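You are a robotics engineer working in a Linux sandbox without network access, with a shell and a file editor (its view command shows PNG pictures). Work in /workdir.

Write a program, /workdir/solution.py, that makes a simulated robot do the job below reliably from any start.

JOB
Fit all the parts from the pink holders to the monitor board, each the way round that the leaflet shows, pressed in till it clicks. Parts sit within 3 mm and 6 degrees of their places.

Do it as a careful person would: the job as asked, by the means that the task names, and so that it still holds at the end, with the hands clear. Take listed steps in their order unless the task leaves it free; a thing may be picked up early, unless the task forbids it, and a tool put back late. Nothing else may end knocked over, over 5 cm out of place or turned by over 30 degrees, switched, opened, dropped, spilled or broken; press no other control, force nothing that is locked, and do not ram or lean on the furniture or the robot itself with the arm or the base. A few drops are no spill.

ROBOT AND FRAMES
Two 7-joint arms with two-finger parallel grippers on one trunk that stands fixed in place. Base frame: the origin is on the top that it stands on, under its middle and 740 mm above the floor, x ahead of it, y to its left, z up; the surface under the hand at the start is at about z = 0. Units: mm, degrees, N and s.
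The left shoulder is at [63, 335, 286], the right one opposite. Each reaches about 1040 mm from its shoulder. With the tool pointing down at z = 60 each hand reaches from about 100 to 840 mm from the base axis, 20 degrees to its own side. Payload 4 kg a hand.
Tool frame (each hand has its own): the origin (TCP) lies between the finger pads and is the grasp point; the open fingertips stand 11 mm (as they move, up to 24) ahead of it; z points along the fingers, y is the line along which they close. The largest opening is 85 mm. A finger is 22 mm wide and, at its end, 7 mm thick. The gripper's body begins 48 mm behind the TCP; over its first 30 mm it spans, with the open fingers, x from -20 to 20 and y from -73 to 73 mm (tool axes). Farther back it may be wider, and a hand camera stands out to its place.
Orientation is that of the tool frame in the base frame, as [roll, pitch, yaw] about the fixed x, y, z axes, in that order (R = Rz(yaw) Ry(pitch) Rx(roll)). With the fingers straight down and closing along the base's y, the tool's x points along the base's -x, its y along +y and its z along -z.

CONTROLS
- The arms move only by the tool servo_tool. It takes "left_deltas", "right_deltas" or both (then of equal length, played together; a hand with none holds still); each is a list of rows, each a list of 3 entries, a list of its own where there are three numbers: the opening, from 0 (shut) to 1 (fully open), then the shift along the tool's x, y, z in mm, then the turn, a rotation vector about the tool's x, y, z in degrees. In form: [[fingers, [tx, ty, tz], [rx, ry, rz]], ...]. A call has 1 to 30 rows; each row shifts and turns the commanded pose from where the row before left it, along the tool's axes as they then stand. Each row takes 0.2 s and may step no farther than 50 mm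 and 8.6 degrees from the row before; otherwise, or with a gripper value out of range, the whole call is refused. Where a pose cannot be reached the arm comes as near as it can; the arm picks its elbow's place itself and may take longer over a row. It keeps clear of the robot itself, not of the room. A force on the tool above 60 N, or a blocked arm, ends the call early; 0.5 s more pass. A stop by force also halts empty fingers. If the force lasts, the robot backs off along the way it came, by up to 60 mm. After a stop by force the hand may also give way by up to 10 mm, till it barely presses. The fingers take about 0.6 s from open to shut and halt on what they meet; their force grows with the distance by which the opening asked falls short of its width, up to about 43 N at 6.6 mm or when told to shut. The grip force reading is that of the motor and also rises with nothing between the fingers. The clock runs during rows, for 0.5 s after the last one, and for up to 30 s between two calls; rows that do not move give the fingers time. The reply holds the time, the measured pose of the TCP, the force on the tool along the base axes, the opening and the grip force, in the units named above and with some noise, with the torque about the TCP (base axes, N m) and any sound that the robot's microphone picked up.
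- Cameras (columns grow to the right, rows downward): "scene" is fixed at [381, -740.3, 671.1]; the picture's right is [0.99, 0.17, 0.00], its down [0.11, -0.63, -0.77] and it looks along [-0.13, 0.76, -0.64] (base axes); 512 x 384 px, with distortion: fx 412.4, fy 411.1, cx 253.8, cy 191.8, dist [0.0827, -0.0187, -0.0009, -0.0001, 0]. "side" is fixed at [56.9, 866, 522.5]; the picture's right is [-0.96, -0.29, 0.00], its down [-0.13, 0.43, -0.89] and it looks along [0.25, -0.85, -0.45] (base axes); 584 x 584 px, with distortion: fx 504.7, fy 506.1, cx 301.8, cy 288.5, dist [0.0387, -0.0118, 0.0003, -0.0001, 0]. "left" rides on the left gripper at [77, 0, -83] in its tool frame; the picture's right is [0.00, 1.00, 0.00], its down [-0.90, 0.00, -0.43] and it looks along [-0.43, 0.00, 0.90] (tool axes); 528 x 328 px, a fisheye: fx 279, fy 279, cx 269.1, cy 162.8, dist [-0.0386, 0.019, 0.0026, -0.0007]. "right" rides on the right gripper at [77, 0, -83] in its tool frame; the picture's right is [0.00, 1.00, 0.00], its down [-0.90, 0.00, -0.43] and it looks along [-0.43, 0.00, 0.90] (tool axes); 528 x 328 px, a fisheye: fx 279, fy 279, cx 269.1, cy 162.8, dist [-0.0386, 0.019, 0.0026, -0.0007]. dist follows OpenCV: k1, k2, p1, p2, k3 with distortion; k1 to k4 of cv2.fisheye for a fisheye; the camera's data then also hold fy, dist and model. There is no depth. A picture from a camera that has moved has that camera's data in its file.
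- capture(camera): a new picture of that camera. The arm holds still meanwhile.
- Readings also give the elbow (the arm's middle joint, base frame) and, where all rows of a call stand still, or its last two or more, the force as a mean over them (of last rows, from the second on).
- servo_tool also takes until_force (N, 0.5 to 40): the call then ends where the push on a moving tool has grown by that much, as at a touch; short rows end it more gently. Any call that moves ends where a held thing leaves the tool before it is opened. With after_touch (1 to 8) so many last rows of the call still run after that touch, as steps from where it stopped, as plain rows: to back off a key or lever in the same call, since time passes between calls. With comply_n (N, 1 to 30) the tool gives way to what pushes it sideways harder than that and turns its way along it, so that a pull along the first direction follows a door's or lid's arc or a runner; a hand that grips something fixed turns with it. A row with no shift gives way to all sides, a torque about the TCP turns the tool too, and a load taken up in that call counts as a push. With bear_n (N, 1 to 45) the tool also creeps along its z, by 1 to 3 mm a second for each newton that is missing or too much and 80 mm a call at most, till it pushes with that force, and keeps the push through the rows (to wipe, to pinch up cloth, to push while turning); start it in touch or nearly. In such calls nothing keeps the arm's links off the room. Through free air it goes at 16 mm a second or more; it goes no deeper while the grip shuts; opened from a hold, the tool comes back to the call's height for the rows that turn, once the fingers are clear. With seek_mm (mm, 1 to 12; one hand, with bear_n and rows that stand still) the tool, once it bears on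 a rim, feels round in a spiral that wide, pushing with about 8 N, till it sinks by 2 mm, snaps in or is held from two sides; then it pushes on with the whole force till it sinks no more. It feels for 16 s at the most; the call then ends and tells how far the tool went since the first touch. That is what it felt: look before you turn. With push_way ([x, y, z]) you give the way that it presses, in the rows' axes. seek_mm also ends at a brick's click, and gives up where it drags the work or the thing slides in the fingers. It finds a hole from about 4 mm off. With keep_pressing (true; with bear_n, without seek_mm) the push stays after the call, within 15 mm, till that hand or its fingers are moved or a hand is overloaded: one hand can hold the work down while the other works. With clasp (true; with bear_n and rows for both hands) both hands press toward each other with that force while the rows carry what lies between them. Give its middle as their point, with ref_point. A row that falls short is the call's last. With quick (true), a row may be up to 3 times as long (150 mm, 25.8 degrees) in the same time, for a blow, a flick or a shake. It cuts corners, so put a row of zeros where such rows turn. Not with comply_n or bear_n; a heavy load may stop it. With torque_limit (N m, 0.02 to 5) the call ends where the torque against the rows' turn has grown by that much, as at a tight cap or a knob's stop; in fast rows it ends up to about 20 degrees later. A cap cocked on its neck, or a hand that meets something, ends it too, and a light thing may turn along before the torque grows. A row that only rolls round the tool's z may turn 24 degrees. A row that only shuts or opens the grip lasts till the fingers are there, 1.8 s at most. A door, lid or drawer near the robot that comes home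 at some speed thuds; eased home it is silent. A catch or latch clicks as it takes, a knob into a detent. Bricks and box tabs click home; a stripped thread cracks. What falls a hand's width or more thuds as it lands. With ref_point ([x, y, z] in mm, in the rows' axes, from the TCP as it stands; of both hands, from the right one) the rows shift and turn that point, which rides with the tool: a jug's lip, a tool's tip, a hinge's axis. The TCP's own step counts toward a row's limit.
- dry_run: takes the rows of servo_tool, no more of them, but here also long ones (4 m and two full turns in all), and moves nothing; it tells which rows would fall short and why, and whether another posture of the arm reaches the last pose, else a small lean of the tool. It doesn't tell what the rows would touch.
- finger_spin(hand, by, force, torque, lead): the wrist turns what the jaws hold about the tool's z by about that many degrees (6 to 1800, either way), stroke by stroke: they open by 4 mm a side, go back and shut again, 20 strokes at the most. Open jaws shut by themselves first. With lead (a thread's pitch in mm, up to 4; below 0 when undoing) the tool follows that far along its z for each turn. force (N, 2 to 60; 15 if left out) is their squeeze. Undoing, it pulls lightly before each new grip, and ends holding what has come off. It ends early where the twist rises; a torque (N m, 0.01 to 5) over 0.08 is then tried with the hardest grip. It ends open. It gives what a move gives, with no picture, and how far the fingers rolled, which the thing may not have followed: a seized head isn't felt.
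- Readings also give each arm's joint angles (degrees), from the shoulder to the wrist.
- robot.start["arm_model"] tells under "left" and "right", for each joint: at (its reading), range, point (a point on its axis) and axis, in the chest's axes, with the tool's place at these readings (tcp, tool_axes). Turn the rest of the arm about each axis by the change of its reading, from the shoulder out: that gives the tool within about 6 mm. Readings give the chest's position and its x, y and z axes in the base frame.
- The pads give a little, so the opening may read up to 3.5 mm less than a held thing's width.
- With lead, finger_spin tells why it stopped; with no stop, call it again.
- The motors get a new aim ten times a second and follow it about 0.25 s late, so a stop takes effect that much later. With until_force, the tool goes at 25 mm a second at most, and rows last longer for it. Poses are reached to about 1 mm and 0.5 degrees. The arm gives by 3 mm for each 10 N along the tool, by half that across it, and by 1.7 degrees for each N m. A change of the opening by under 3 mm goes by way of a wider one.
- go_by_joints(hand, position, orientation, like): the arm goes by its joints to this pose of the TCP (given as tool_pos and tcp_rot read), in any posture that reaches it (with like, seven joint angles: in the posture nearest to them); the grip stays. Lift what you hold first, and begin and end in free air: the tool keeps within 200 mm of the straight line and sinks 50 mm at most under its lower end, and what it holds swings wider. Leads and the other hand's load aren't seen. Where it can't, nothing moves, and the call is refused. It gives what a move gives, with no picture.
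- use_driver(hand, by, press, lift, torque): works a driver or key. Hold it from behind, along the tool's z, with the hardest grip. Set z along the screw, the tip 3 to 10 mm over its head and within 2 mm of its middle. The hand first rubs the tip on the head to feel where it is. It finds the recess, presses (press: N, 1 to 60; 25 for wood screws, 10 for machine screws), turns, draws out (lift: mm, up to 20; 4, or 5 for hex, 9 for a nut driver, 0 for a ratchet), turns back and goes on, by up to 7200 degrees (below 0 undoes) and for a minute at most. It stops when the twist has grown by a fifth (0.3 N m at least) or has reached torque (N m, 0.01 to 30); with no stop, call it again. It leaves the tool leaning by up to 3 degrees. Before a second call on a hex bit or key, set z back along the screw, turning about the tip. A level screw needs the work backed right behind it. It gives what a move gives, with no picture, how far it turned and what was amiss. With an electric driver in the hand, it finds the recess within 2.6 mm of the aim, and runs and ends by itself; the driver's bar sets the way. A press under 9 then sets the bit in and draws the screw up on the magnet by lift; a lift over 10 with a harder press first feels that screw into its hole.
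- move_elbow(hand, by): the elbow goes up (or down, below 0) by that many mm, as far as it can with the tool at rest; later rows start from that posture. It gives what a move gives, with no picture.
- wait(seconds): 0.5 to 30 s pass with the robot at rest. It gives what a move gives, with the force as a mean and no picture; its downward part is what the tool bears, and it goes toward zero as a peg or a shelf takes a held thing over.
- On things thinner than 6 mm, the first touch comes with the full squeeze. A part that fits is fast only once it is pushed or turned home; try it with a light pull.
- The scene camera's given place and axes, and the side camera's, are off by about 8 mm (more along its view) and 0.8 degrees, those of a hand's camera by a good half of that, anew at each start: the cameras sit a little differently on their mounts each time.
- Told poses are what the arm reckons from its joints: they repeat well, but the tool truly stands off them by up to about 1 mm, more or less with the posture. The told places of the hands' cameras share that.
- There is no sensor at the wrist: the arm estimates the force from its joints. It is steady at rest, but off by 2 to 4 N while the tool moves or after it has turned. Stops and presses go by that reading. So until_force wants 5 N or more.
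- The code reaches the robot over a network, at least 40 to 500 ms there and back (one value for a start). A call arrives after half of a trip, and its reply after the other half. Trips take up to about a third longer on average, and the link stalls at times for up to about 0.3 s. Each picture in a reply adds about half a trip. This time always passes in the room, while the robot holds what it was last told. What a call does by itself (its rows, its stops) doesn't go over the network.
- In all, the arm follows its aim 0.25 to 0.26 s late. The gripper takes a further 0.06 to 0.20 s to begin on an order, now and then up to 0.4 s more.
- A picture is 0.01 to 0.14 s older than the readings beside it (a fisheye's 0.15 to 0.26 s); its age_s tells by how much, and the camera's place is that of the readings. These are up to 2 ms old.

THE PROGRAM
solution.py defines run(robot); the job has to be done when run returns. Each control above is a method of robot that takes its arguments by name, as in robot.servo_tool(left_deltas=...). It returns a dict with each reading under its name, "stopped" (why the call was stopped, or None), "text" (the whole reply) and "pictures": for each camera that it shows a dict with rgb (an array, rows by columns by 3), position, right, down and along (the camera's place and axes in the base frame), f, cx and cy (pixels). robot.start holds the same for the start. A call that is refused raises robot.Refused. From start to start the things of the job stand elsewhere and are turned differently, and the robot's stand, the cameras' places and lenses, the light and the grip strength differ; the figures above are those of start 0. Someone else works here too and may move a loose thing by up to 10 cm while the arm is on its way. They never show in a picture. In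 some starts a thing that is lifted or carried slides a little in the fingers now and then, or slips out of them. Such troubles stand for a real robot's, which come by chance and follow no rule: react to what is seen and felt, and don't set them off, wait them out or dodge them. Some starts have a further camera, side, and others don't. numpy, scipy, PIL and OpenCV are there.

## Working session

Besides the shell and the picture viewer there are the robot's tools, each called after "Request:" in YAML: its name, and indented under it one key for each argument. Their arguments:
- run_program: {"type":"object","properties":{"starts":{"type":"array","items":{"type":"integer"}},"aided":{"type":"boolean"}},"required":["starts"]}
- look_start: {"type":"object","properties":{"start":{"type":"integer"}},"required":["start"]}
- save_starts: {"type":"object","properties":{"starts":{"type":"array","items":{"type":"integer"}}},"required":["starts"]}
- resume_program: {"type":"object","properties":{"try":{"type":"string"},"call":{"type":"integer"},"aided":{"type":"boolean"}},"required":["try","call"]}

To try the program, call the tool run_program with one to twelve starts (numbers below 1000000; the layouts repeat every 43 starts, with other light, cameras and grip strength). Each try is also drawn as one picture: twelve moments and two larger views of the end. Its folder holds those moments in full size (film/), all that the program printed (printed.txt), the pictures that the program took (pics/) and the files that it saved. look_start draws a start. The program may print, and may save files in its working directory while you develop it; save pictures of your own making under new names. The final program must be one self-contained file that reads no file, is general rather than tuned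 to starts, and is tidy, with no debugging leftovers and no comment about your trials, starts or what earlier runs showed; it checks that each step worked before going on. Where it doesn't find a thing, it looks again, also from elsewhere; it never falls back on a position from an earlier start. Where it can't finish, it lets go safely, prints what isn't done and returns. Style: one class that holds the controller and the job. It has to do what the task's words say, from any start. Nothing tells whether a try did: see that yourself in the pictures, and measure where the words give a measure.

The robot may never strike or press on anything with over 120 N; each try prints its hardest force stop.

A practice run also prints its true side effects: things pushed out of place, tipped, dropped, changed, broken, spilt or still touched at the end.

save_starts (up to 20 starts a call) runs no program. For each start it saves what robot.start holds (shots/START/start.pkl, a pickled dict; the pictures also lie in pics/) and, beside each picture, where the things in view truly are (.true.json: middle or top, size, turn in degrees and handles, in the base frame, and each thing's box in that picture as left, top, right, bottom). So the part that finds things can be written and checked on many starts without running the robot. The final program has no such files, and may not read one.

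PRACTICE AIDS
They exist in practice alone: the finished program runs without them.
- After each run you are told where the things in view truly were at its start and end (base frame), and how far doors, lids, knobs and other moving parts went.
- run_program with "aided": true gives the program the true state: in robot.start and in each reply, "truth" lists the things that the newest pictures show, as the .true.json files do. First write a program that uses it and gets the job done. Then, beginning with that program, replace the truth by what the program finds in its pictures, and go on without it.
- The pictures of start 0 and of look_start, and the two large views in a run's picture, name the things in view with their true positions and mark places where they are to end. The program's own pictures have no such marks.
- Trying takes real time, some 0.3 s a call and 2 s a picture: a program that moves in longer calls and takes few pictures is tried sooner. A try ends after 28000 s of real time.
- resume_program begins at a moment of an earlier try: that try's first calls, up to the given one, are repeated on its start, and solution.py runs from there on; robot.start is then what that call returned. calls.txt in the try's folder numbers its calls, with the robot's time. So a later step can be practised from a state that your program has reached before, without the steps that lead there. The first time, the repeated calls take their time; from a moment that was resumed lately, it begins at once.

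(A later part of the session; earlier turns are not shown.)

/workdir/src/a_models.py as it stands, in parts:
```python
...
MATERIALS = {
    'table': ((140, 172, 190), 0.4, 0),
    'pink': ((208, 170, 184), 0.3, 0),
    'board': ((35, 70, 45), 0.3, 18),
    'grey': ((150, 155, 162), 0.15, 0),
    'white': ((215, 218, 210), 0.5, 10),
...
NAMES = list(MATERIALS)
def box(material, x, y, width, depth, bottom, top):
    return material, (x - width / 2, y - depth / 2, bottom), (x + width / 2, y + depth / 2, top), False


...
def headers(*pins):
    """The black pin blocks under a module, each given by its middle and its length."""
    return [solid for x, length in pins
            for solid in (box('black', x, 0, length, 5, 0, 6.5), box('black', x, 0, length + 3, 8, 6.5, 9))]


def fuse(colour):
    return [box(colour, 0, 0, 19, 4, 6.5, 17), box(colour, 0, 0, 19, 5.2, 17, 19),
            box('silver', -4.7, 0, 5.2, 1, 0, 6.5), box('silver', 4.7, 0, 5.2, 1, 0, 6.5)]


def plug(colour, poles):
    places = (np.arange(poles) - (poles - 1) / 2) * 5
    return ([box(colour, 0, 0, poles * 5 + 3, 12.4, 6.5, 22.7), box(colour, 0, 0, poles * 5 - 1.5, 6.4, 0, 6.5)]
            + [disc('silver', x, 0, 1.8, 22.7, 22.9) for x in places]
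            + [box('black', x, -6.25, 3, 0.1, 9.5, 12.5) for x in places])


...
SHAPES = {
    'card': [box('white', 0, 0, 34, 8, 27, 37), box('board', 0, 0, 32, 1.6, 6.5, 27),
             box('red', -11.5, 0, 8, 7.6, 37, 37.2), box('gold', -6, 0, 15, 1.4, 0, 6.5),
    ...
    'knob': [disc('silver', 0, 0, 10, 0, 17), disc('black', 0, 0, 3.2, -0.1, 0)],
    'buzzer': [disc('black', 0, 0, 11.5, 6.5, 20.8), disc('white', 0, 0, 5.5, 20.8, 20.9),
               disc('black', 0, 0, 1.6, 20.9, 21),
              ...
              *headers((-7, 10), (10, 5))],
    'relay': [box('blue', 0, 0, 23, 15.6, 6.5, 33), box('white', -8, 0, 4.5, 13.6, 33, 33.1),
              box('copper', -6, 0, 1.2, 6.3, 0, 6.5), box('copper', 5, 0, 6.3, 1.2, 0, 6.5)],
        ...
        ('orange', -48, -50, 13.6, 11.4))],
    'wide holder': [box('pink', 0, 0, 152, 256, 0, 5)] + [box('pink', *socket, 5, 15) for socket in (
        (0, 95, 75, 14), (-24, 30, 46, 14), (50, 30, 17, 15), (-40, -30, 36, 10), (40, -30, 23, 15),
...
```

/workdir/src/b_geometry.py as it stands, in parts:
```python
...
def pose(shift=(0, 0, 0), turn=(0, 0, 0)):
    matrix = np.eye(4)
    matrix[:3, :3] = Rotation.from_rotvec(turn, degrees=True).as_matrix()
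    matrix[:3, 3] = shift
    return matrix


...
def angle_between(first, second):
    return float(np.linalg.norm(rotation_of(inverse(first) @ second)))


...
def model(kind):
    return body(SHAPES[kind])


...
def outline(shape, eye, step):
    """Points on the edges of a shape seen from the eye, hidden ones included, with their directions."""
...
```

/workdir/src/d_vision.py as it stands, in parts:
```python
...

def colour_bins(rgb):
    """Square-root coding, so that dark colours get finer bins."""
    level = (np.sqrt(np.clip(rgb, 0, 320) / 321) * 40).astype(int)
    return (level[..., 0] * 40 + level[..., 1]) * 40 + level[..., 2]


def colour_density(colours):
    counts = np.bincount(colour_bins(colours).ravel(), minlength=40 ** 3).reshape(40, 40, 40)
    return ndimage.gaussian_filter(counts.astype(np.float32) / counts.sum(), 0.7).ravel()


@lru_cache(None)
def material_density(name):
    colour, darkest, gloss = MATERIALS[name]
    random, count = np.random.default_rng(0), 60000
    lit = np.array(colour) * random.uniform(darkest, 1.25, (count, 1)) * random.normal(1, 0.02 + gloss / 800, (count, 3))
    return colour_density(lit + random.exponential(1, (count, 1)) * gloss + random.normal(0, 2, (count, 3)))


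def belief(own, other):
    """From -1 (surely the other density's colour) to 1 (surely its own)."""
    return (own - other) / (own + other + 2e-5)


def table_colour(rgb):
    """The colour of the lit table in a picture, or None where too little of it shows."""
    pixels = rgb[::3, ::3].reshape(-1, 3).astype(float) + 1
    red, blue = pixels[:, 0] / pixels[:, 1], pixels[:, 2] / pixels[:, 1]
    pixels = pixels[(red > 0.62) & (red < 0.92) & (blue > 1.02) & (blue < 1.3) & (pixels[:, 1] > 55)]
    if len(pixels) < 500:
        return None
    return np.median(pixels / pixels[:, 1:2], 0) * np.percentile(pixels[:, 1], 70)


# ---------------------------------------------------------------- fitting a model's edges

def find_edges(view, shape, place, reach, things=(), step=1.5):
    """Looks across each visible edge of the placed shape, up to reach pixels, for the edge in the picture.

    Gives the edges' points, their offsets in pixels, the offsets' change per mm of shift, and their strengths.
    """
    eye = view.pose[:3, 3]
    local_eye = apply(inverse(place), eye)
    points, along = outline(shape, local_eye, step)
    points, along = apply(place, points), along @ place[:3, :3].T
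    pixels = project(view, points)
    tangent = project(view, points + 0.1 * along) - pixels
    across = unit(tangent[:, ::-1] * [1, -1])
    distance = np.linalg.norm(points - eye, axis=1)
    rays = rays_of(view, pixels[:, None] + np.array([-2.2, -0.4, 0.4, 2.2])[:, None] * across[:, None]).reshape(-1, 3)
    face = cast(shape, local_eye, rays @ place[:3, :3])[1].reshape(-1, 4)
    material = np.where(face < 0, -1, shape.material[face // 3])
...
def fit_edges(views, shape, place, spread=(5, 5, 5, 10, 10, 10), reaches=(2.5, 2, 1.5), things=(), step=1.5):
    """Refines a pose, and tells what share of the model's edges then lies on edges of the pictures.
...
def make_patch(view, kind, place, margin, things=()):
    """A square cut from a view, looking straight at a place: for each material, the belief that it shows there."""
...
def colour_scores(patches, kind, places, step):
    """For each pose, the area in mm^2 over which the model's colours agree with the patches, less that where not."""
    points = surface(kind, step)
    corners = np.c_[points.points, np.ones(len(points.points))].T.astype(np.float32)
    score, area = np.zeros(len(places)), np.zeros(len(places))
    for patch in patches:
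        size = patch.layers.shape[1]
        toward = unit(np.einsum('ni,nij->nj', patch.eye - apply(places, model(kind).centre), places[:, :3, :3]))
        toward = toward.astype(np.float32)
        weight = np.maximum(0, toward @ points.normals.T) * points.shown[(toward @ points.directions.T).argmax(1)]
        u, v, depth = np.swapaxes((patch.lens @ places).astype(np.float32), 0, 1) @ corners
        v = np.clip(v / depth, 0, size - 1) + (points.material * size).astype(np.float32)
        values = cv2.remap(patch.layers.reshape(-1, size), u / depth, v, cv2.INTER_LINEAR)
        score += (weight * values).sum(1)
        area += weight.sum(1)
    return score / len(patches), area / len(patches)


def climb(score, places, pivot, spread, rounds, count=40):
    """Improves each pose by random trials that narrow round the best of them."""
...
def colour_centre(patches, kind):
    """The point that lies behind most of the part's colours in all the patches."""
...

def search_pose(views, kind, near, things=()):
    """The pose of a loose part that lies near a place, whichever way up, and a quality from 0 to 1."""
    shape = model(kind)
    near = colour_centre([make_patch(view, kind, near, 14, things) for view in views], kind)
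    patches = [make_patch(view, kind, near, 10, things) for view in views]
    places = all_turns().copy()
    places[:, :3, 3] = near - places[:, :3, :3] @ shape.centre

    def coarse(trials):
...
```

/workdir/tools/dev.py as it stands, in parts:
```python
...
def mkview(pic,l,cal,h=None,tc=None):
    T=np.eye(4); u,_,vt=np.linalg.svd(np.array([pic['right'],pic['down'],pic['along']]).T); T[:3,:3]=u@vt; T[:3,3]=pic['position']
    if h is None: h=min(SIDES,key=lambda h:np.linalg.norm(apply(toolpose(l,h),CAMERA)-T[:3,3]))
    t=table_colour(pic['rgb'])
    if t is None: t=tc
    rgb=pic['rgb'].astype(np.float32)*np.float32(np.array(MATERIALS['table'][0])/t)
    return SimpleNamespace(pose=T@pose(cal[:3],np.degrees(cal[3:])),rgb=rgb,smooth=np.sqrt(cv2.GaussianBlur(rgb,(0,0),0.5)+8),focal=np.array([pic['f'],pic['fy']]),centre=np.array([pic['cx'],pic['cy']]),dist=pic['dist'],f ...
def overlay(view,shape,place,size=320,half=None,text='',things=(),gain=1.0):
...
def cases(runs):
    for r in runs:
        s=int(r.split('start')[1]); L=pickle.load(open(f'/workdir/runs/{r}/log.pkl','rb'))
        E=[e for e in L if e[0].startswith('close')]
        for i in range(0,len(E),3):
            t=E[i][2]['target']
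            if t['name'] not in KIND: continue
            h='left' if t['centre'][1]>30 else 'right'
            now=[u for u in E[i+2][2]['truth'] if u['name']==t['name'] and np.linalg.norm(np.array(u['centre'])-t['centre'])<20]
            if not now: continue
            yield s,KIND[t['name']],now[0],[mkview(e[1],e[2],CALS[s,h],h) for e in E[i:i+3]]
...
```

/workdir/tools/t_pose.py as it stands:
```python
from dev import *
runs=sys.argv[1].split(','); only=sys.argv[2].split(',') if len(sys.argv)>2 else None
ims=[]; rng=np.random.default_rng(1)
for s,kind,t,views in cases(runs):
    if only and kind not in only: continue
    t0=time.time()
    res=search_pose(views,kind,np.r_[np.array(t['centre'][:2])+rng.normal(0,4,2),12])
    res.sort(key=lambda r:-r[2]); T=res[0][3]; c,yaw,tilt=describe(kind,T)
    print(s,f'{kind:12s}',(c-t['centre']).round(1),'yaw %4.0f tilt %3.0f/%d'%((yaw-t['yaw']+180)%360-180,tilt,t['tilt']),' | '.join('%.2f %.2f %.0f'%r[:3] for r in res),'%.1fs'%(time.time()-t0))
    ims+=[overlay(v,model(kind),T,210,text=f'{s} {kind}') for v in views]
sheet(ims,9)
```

View /workdir/view/m.png

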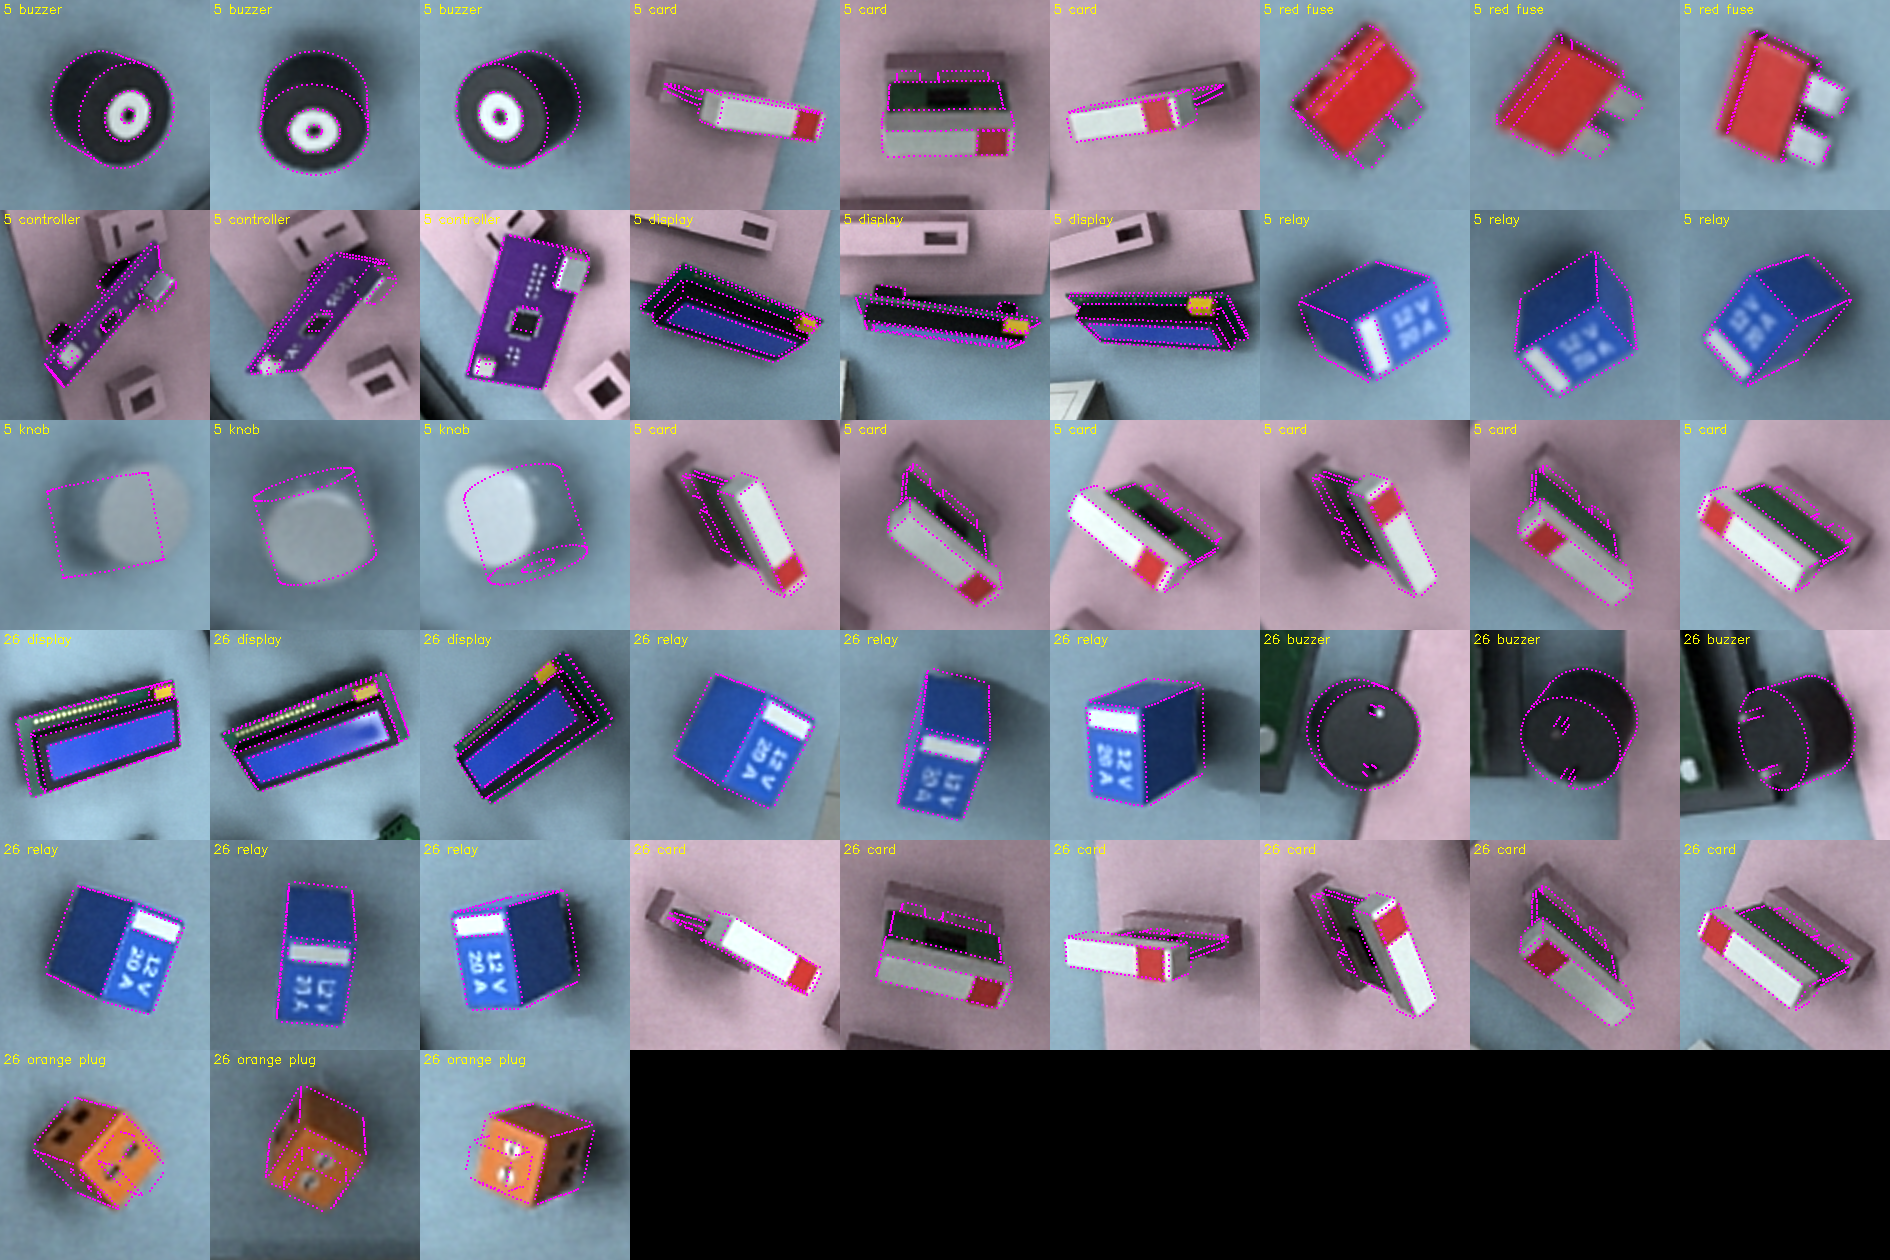

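```bash
cd /workdir
python3 - <<'E'
import re
p='src/a_models.py'; s=open(p).read()
s=s.replace("0, 6.5)","0, 7)").replace(", 6.5, 9)",", 7, 9)").replace("4, 6.5, 17","4, 7, 17").replace("12.4, 6.5, 22.7","12.4, 7, 22.7").replace("1.6, 6.5, 27","1.6, 7, 27").replace("11.5, 6.5, 20.8","11.5, 7, 20.8").replace("15.6, 6.5, 33","15.6, 7, 33").replace("24.4","24.6").replace("5, 15) for socket","5, 14) for socket")
s=s.replace("[box('black', x, -6.25, 3, 0.1, 9.5, 12.5) for x in places]","[box('black', x, y, 3, 0.1, 9.5, 13.5) for x in places for y in (-6.25, 6.25)]")
open(p,'w').write(s)
p='src/d_vision.py'; s=open(p).read()
a=s.index('def colour_bins'); b=s.index('@lru_cache(None)\ndef material_density')
s=s[:a]+'''def colour_bins(rgb):
    """Sorts colours by brightness and by two colour differences, most finely near grey."""
    root = np.sqrt(np.clip(rgb, 0, 290) + 6)
    level = root.mean(-1)
    tint = np.clip(24 + 7.5 * np.arcsinh(np.diff(root) / level[..., None] / 0.15), 0, 47).astype(int)
    return (level.astype(int) * 48 + tint[..., 0]) * 48 + tint[..., 1]


def colour_density(colours):
    counts = np.bincount(colour_bins(colours).ravel(), minlength=18 * 48 * 48).reshape(18, 48, 48)
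    return ndimage.gaussian_filter(counts.astype(np.float32) / counts.sum(), 0.7).ravel()


'''+s[b:]
s=s.replace('''        u, v, depth = np.swapaxes(''','''        weight[:, shiny] *= np.clip(2 * places[:, 2, :3] @ points.normals[shiny].T, 0.1, 1)
        u, v, depth = np.swapaxes(''').replace('''    score, area = np.zeros(len(places)), np.zeros(len(places))
''','''    shiny = points.material == NAMES.index('silver')
    score, area = np.zeros(len(places)), np.zeros(len(places))
''')
a=s.index('def search_pose')
s=s[:a]+'''@lru_cache(None)
def hull(kind):
    return outline(model(kind), np.array([500, 0, 0]), 7)[0]


def search_pose(views, kind, near, floor, things=()):
    """The pose of a part that lies near a place, whichever way up, and a quality of about 0 to 1.

    Its lowest point is expected between the two heights given as floor.
    """
    shape = model(kind)
    core = (shape.low[0] + shape.high[0]) / 2
    near = colour_centre([make_patch(view, kind, near, 14, things) for view in views], kind)
    patches = [make_patch(view, kind, near, 10, things) for view in views]

    def scorer(step, slack):
        def score(trials):
            lowest = (trials[:, 2, :3] @ hull(kind).T).min(1) + trials[:, 2, 3]
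            astray = np.maximum(0, np.maximum(floor[0] - lowest, lowest - floor[1]) - slack)
            return colour_scores(patches, kind, trials, step)[0] / np.sort(shape.size)[1:].prod() - 0.03 * astray
        return score

    coarse, fine = scorer(3.2, 4), scorer(1.2, 1.5)
    places = all_turns().copy()
    places[:, :3, 3] = near - places[:, :3, :3] @ shape.centre
    shifts = np.array([pose(shift) for shift in itertools.product((-6, -3, 0, 3, 6), repeat=3)])
    probes = (shifts[:, None] @ places[np.argsort(-coarse(places))[:8]]).reshape(-1, 4, 4)
    places = shifts[coarse(probes).argmax() // 8] @ places
    places = places[np.argsort(-coarse(places))[:60]]
    places, scores = climb(coarse, places, shape.centre, (2, 2, 2, 7, 7, 7), 6, 30)
    places, scores = climb(fine, distinct(places, scores, 6), shape.centre, (0.8, 0.8, 0.8, 4, 4, 4), 8)
    flips = [pose(core) @ pose(turn=turn) @ pose(-core) for turn in Rotation.create_group('O').as_rotvec(degrees=True)]
    flips = fit_edges(views, shape, places[scores.argmax()], things=things)[0] @ np.array(flips)
    flips, flip_scores = climb(fine, distinct(flips, fine(flips), 6), shape.centre, (0.8, 0.8, 0.8, 2, 2, 2), 5)
    results = []
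    for place in distinct(np.vstack([places, flips]), np.r_[scores, flip_scores], 5):
        place, share = fit_edges(views, shape, place, things=things)
        agreeing, area = colour_scores(patches, kind, place[None], 1.2)
        results.append((fine(place[None])[0] + 0.5 * share, agreeing[0] / area[0], share, place))
    return results
'''
s=s.replace('''@lru_cache(None)
def all_turns''','''def distinct(places, scores, count):
    """The best few poses that are turned clearly differently."""
    chosen = []
    for place in places[np.argsort(-scores)]:
        if len(chosen) < count and all(angle_between(place, other) > 25 for other in chosen):
            chosen.append(place)
    return np.array(chosen)


@lru_cache(None)
def all_turns''')
open(p,'w').write(s)
p='tools/dev.py'; s=open(p).read()
s=s.replace("    rgb=pic['rgb'].astype(np.float32)*np.float32(np.array(MATERIALS['table'][0])/t)\n","    gain=np.float32(np.array(MATERIALS['table'][0])/t); rgb=np.minimum(pic['rgb']*gain,255*gain.min())\n")
s=s.replace("now=[u for u in E[i+2][2]['truth'] if","now=[u for e in E[i:i+3] for u in e[2]['truth'] if")
open(p,'w').write(s)
p='tools/t_pose.py'; s=open(p).read()
s=s.replace("rng.normal(0,4,2),12])","rng.normal(0,4,2),12],(0,0) if t['centre'][2]-t['size'][2]/2<1 and t['tilt']<1 else (0,14))").replace("-r[2]","-r[0]").replace("%.2f %.2f %.0f'%r[:3] for r in res","%.2f %.2f %.2f'%r[:3] for r in res[:4]")
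open(p,'w').write(s)
E
cd tools && python3 t_pose.py 014_start22,014_start29; grep -v '^go' ../runs/014_start5/out.txt
```

```text
22 clock        [ 1.  -0.6 -0.9] yaw   -0 tilt  31/29 0.74 0.54 0.57 | 0.26 0.10 0.35 | 0.19 0.03 0.36 | 0.17 -0.04 0.45 0.9s
22 relay        [ 1.2  0.3 -1.8] yaw    0 tilt   1/0 0.83 0.62 0.61 | 0.54 0.40 0.48 | 0.53 0.44 0.42 | 0.48 0.36 0.32 0.6s
22 card         [ 2.1 -0.4 -1.5] yaw    1 tilt   3/0 0.48 0.46 0.58 | 0.27 0.12 0.45 | 0.20 0.12 0.31 | 0.17 0.03 0.31 0.5s
22 display      [ 0.8 -0.8 -1.7] yaw   -0 tilt   2/0 0.44 0.23 0.47 | 0.37 0.15 0.46 | 0.10 0.05 0.32 | -0.17 -0.47 0.45 1.2s
22 orange plug  [ 0.6 -1.1 -1.4] yaw  179 tilt   2/0 0.72 0.45 0.60 | 0.71 0.43 0.60 | 0.50 0.38 0.41 | 0.47 0.39 0.34 1.1s
22 buzzer       [ 0.4  0.6 -1.3] yaw  -82 tilt   5/0 0.62 0.32 0.60 | 0.62 0.32 0.59 | 0.62 0.32 0.59 | 0.62 0.32 0.59 1.0s
22 green plug   [ 0.6  0.1 -0.7] yaw    0 tilt  94/90 0.78 0.47 0.57 | 0.78 0.48 0.57 | 0.58 0.55 0.25 | 0.55 0.41 0.27 1.7s
22 knob         [ 0.7  0.7 -2.8] yaw -163 tilt   5/20 0.56 0.55 0.34 | 0.55 0.43 0.46 | 0.55 0.54 0.33 | 0.55 0.54 0.33 0.7s
22 card         [12.4 -8.5  7.8] yaw -161 tilt  49/0 0.00 -0.19 0.14 | -0.01 -0.23 0.16 | -0.07 -0.34 0.09 | -0.08 -0.42 0.11 0.5s
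22 card         [17.5  0.9 10. ] yaw  140 tilt 108/0 -0.02 -0.27 0.15 | -0.06 -0.46 0.19 | -0.07 -0.26 0.13 | -0.10 -0.40 0.15 0.5s
22 yellow fuse  [ 1.6 -0.2 -0.9] yaw  179 tilt  94/88 0.71 0.49 0.65 | 0.70 0.48 0.63 | 0.48 0.34 0.45 | 0.48 0.33 0.40 0.7s
29 buzzer       [ 0.2 -1.1 -0.9] yaw   58 tilt 111/90 0.47 0.38 0.33 | 0.47 0.32 0.35 | 0.47 0.37 0.32 | 0.45 0.36 0.31 0.5s
29 card         [ 1.1 -0.4 -1. ] yaw   -0 tilt   2/0 0.46 0.44 0.55 | 0.27 0.09 0.46 | 0.14 0.03 0.24 | 0.08 -0.11 0.23 0.6s
29 display      [ 0.8 -1.4 -1.3] yaw   -1 tilt   0/0 0.55 0.31 0.55 | 0.40 0.20 0.46 | 0.02 -0.15 0.27 | -0.11 -0.42 0.49 0.8s
29 relay        [ 1.3 -1.2 -1. ] yaw   -1 tilt  91/90 0.95 0.62 0.61 | 0.87 0.59 0.50 | 0.78 0.52 0.47 | 0.77 0.52 0.45 0.4s
29 knob         [-0.8 -0.  -0.3] yaw -125 tilt  90/0 0.33 0.28 0.25 | 0.33 0.27 0.26 | 0.32 0.28 0.26 | 0.32 0.27 0.25 0.5s
29 clock        [-1.  -0.2 -0.8] yaw    0 tilt  30/29 0.76 0.53 0.61 | 0.27 0.13 0.35 | 0.24 -0.04 0.54 | 0.20 0.03 0.34 0.7s
29 card         [ 0.9 -0.8 -0.9] yaw   -0 tilt   2/0 0.42 0.33 0.51 | 0.22 0.00 0.44 | 0.15 -0.01 0.31 | 0.14 -0.04 0.31 0.5s
29 green plug   [-0.2 -0.2 -0.6] yaw -179 tilt  90/90 0.86 0.48 0.67 | 0.85 0.48 0.66 | 0.69 0.48 0.36 | 0.66 0.49 0.34 0.6s
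29 yellow fuse  [-0.3  0.8 -0.9] yaw -179 tilt  94/88 0.90 0.66 0.71 | 0.88 0.63 0.70 | 0.43 0.52 0.32 | 0.40 0.55 0.27 0.4s
29 card         [ 0.6 -0.2 -1.2] yaw   -0 tilt   2/0 0.42 0.36 0.51 | 0.24 0.03 0.44 | 0.04 -0.22 0.24 | 0.01 -0.26 0.20 0.5s
blue relay 215.98768696950054
orange terminal plug 105.28253330573376
round black buzzer 8.96516348780135
cell sensing card 8.630090969970205
red blade fuse 5.823468751703784
purple controller module 4.227013075228858
display module 2.419230343512732
red clock module 159.41401562495028
green terminal plug 225.18767137273778
blue relay 10.207064743997448
yellow banana plug 107.10495481537677
silver knob 1.4786254379303898
red banana plug 104.66304201217149
yellow blade fuse 105.17321445966566
black banana plug 5.335025632029234
cell sensing card 1.4359343666982973
electronic load 1.0625919871672433
cell sensing card 1.0471827418657957
```

View /workdir/view/m.png

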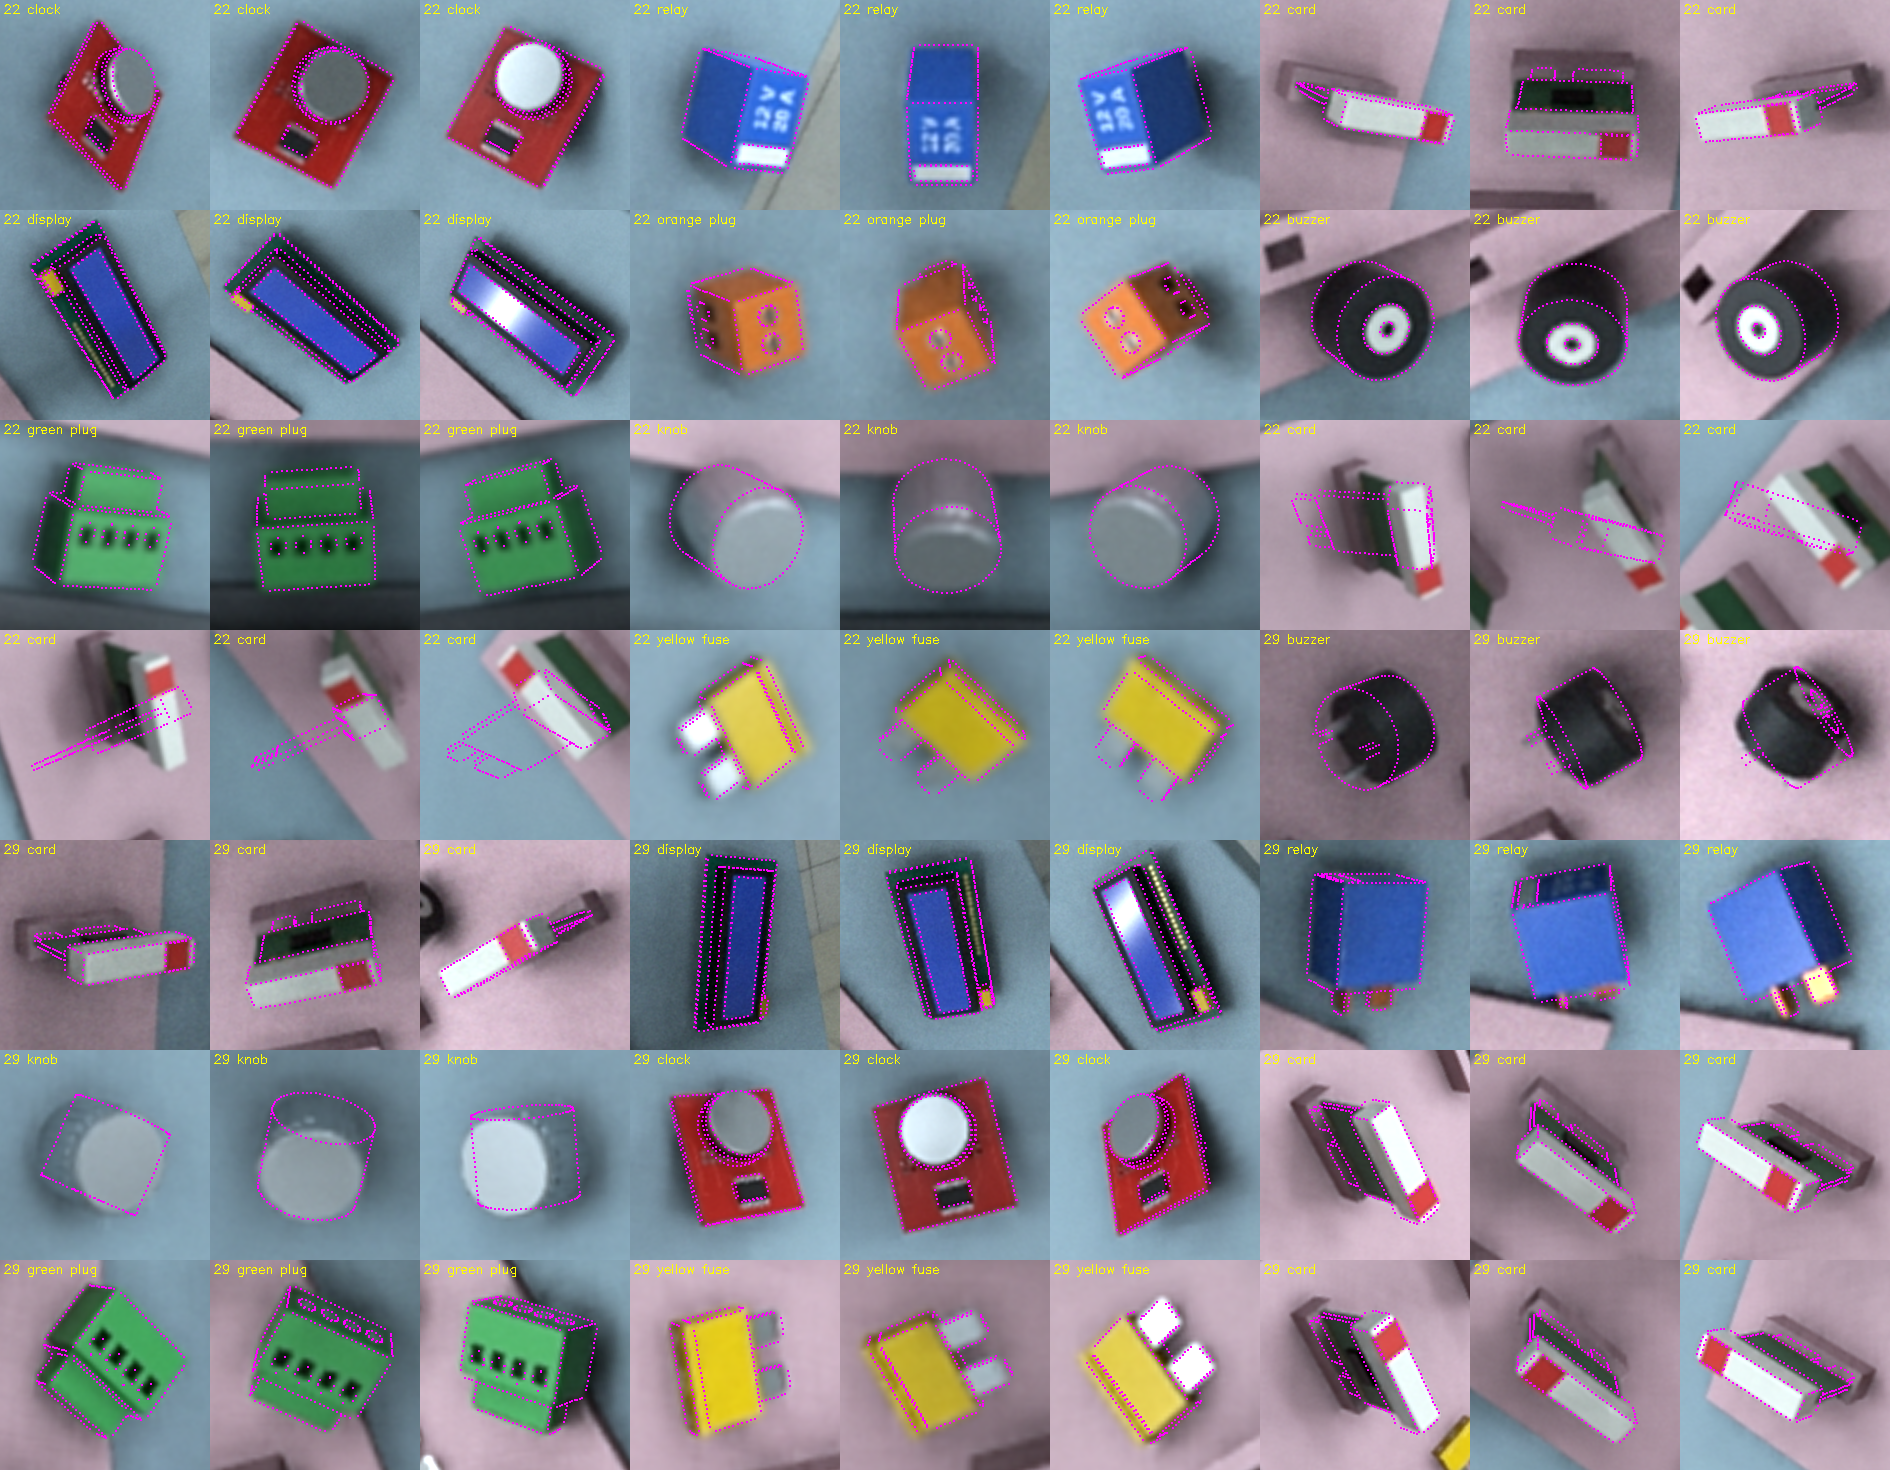

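```bash
cd /workdir; ls; ls src tools runs; wc -l src/* tools/*.py
```

```text
__pycache__
pics
runs
shots
solution.py
src
start0
tools
view
runs:
002_start1
005_start8
006_start11
007_start11
008_start11
008_start30
009_start11
009_start13
010_start11
011_start11
012_start14
012_start8
013_start30
014_start22
014_start26
014_start29
014_start5

src:
a_models.py
b_geometry.py
c_hand.py
d_vision.py

tools:
base.py
cal11.pkl
calrun.py
cals.pkl
comp.py
crops.py
dev.py
exp_show.py
fitboard.py
geo.py
lst.py
mont.py
t_pose.py
truths.py
up.py
  103 src/a_models.py
  128 src/b_geometry.py
   27 src/c_hand.py
  306 src/d_vision.py
   82 tools/base.py
   43 tools/calrun.py
   15 tools/comp.py
   11 tools/crops.py
   44 tools/dev.py
  129 tools/exp_show.py
   41 tools/fitboard.py
   21 tools/geo.py
   15 tools/lst.py
   10 tools/mont.py
   11 tools/t_pose.py
    7 tools/truths.py
    9 tools/up.py
 1002 total
```

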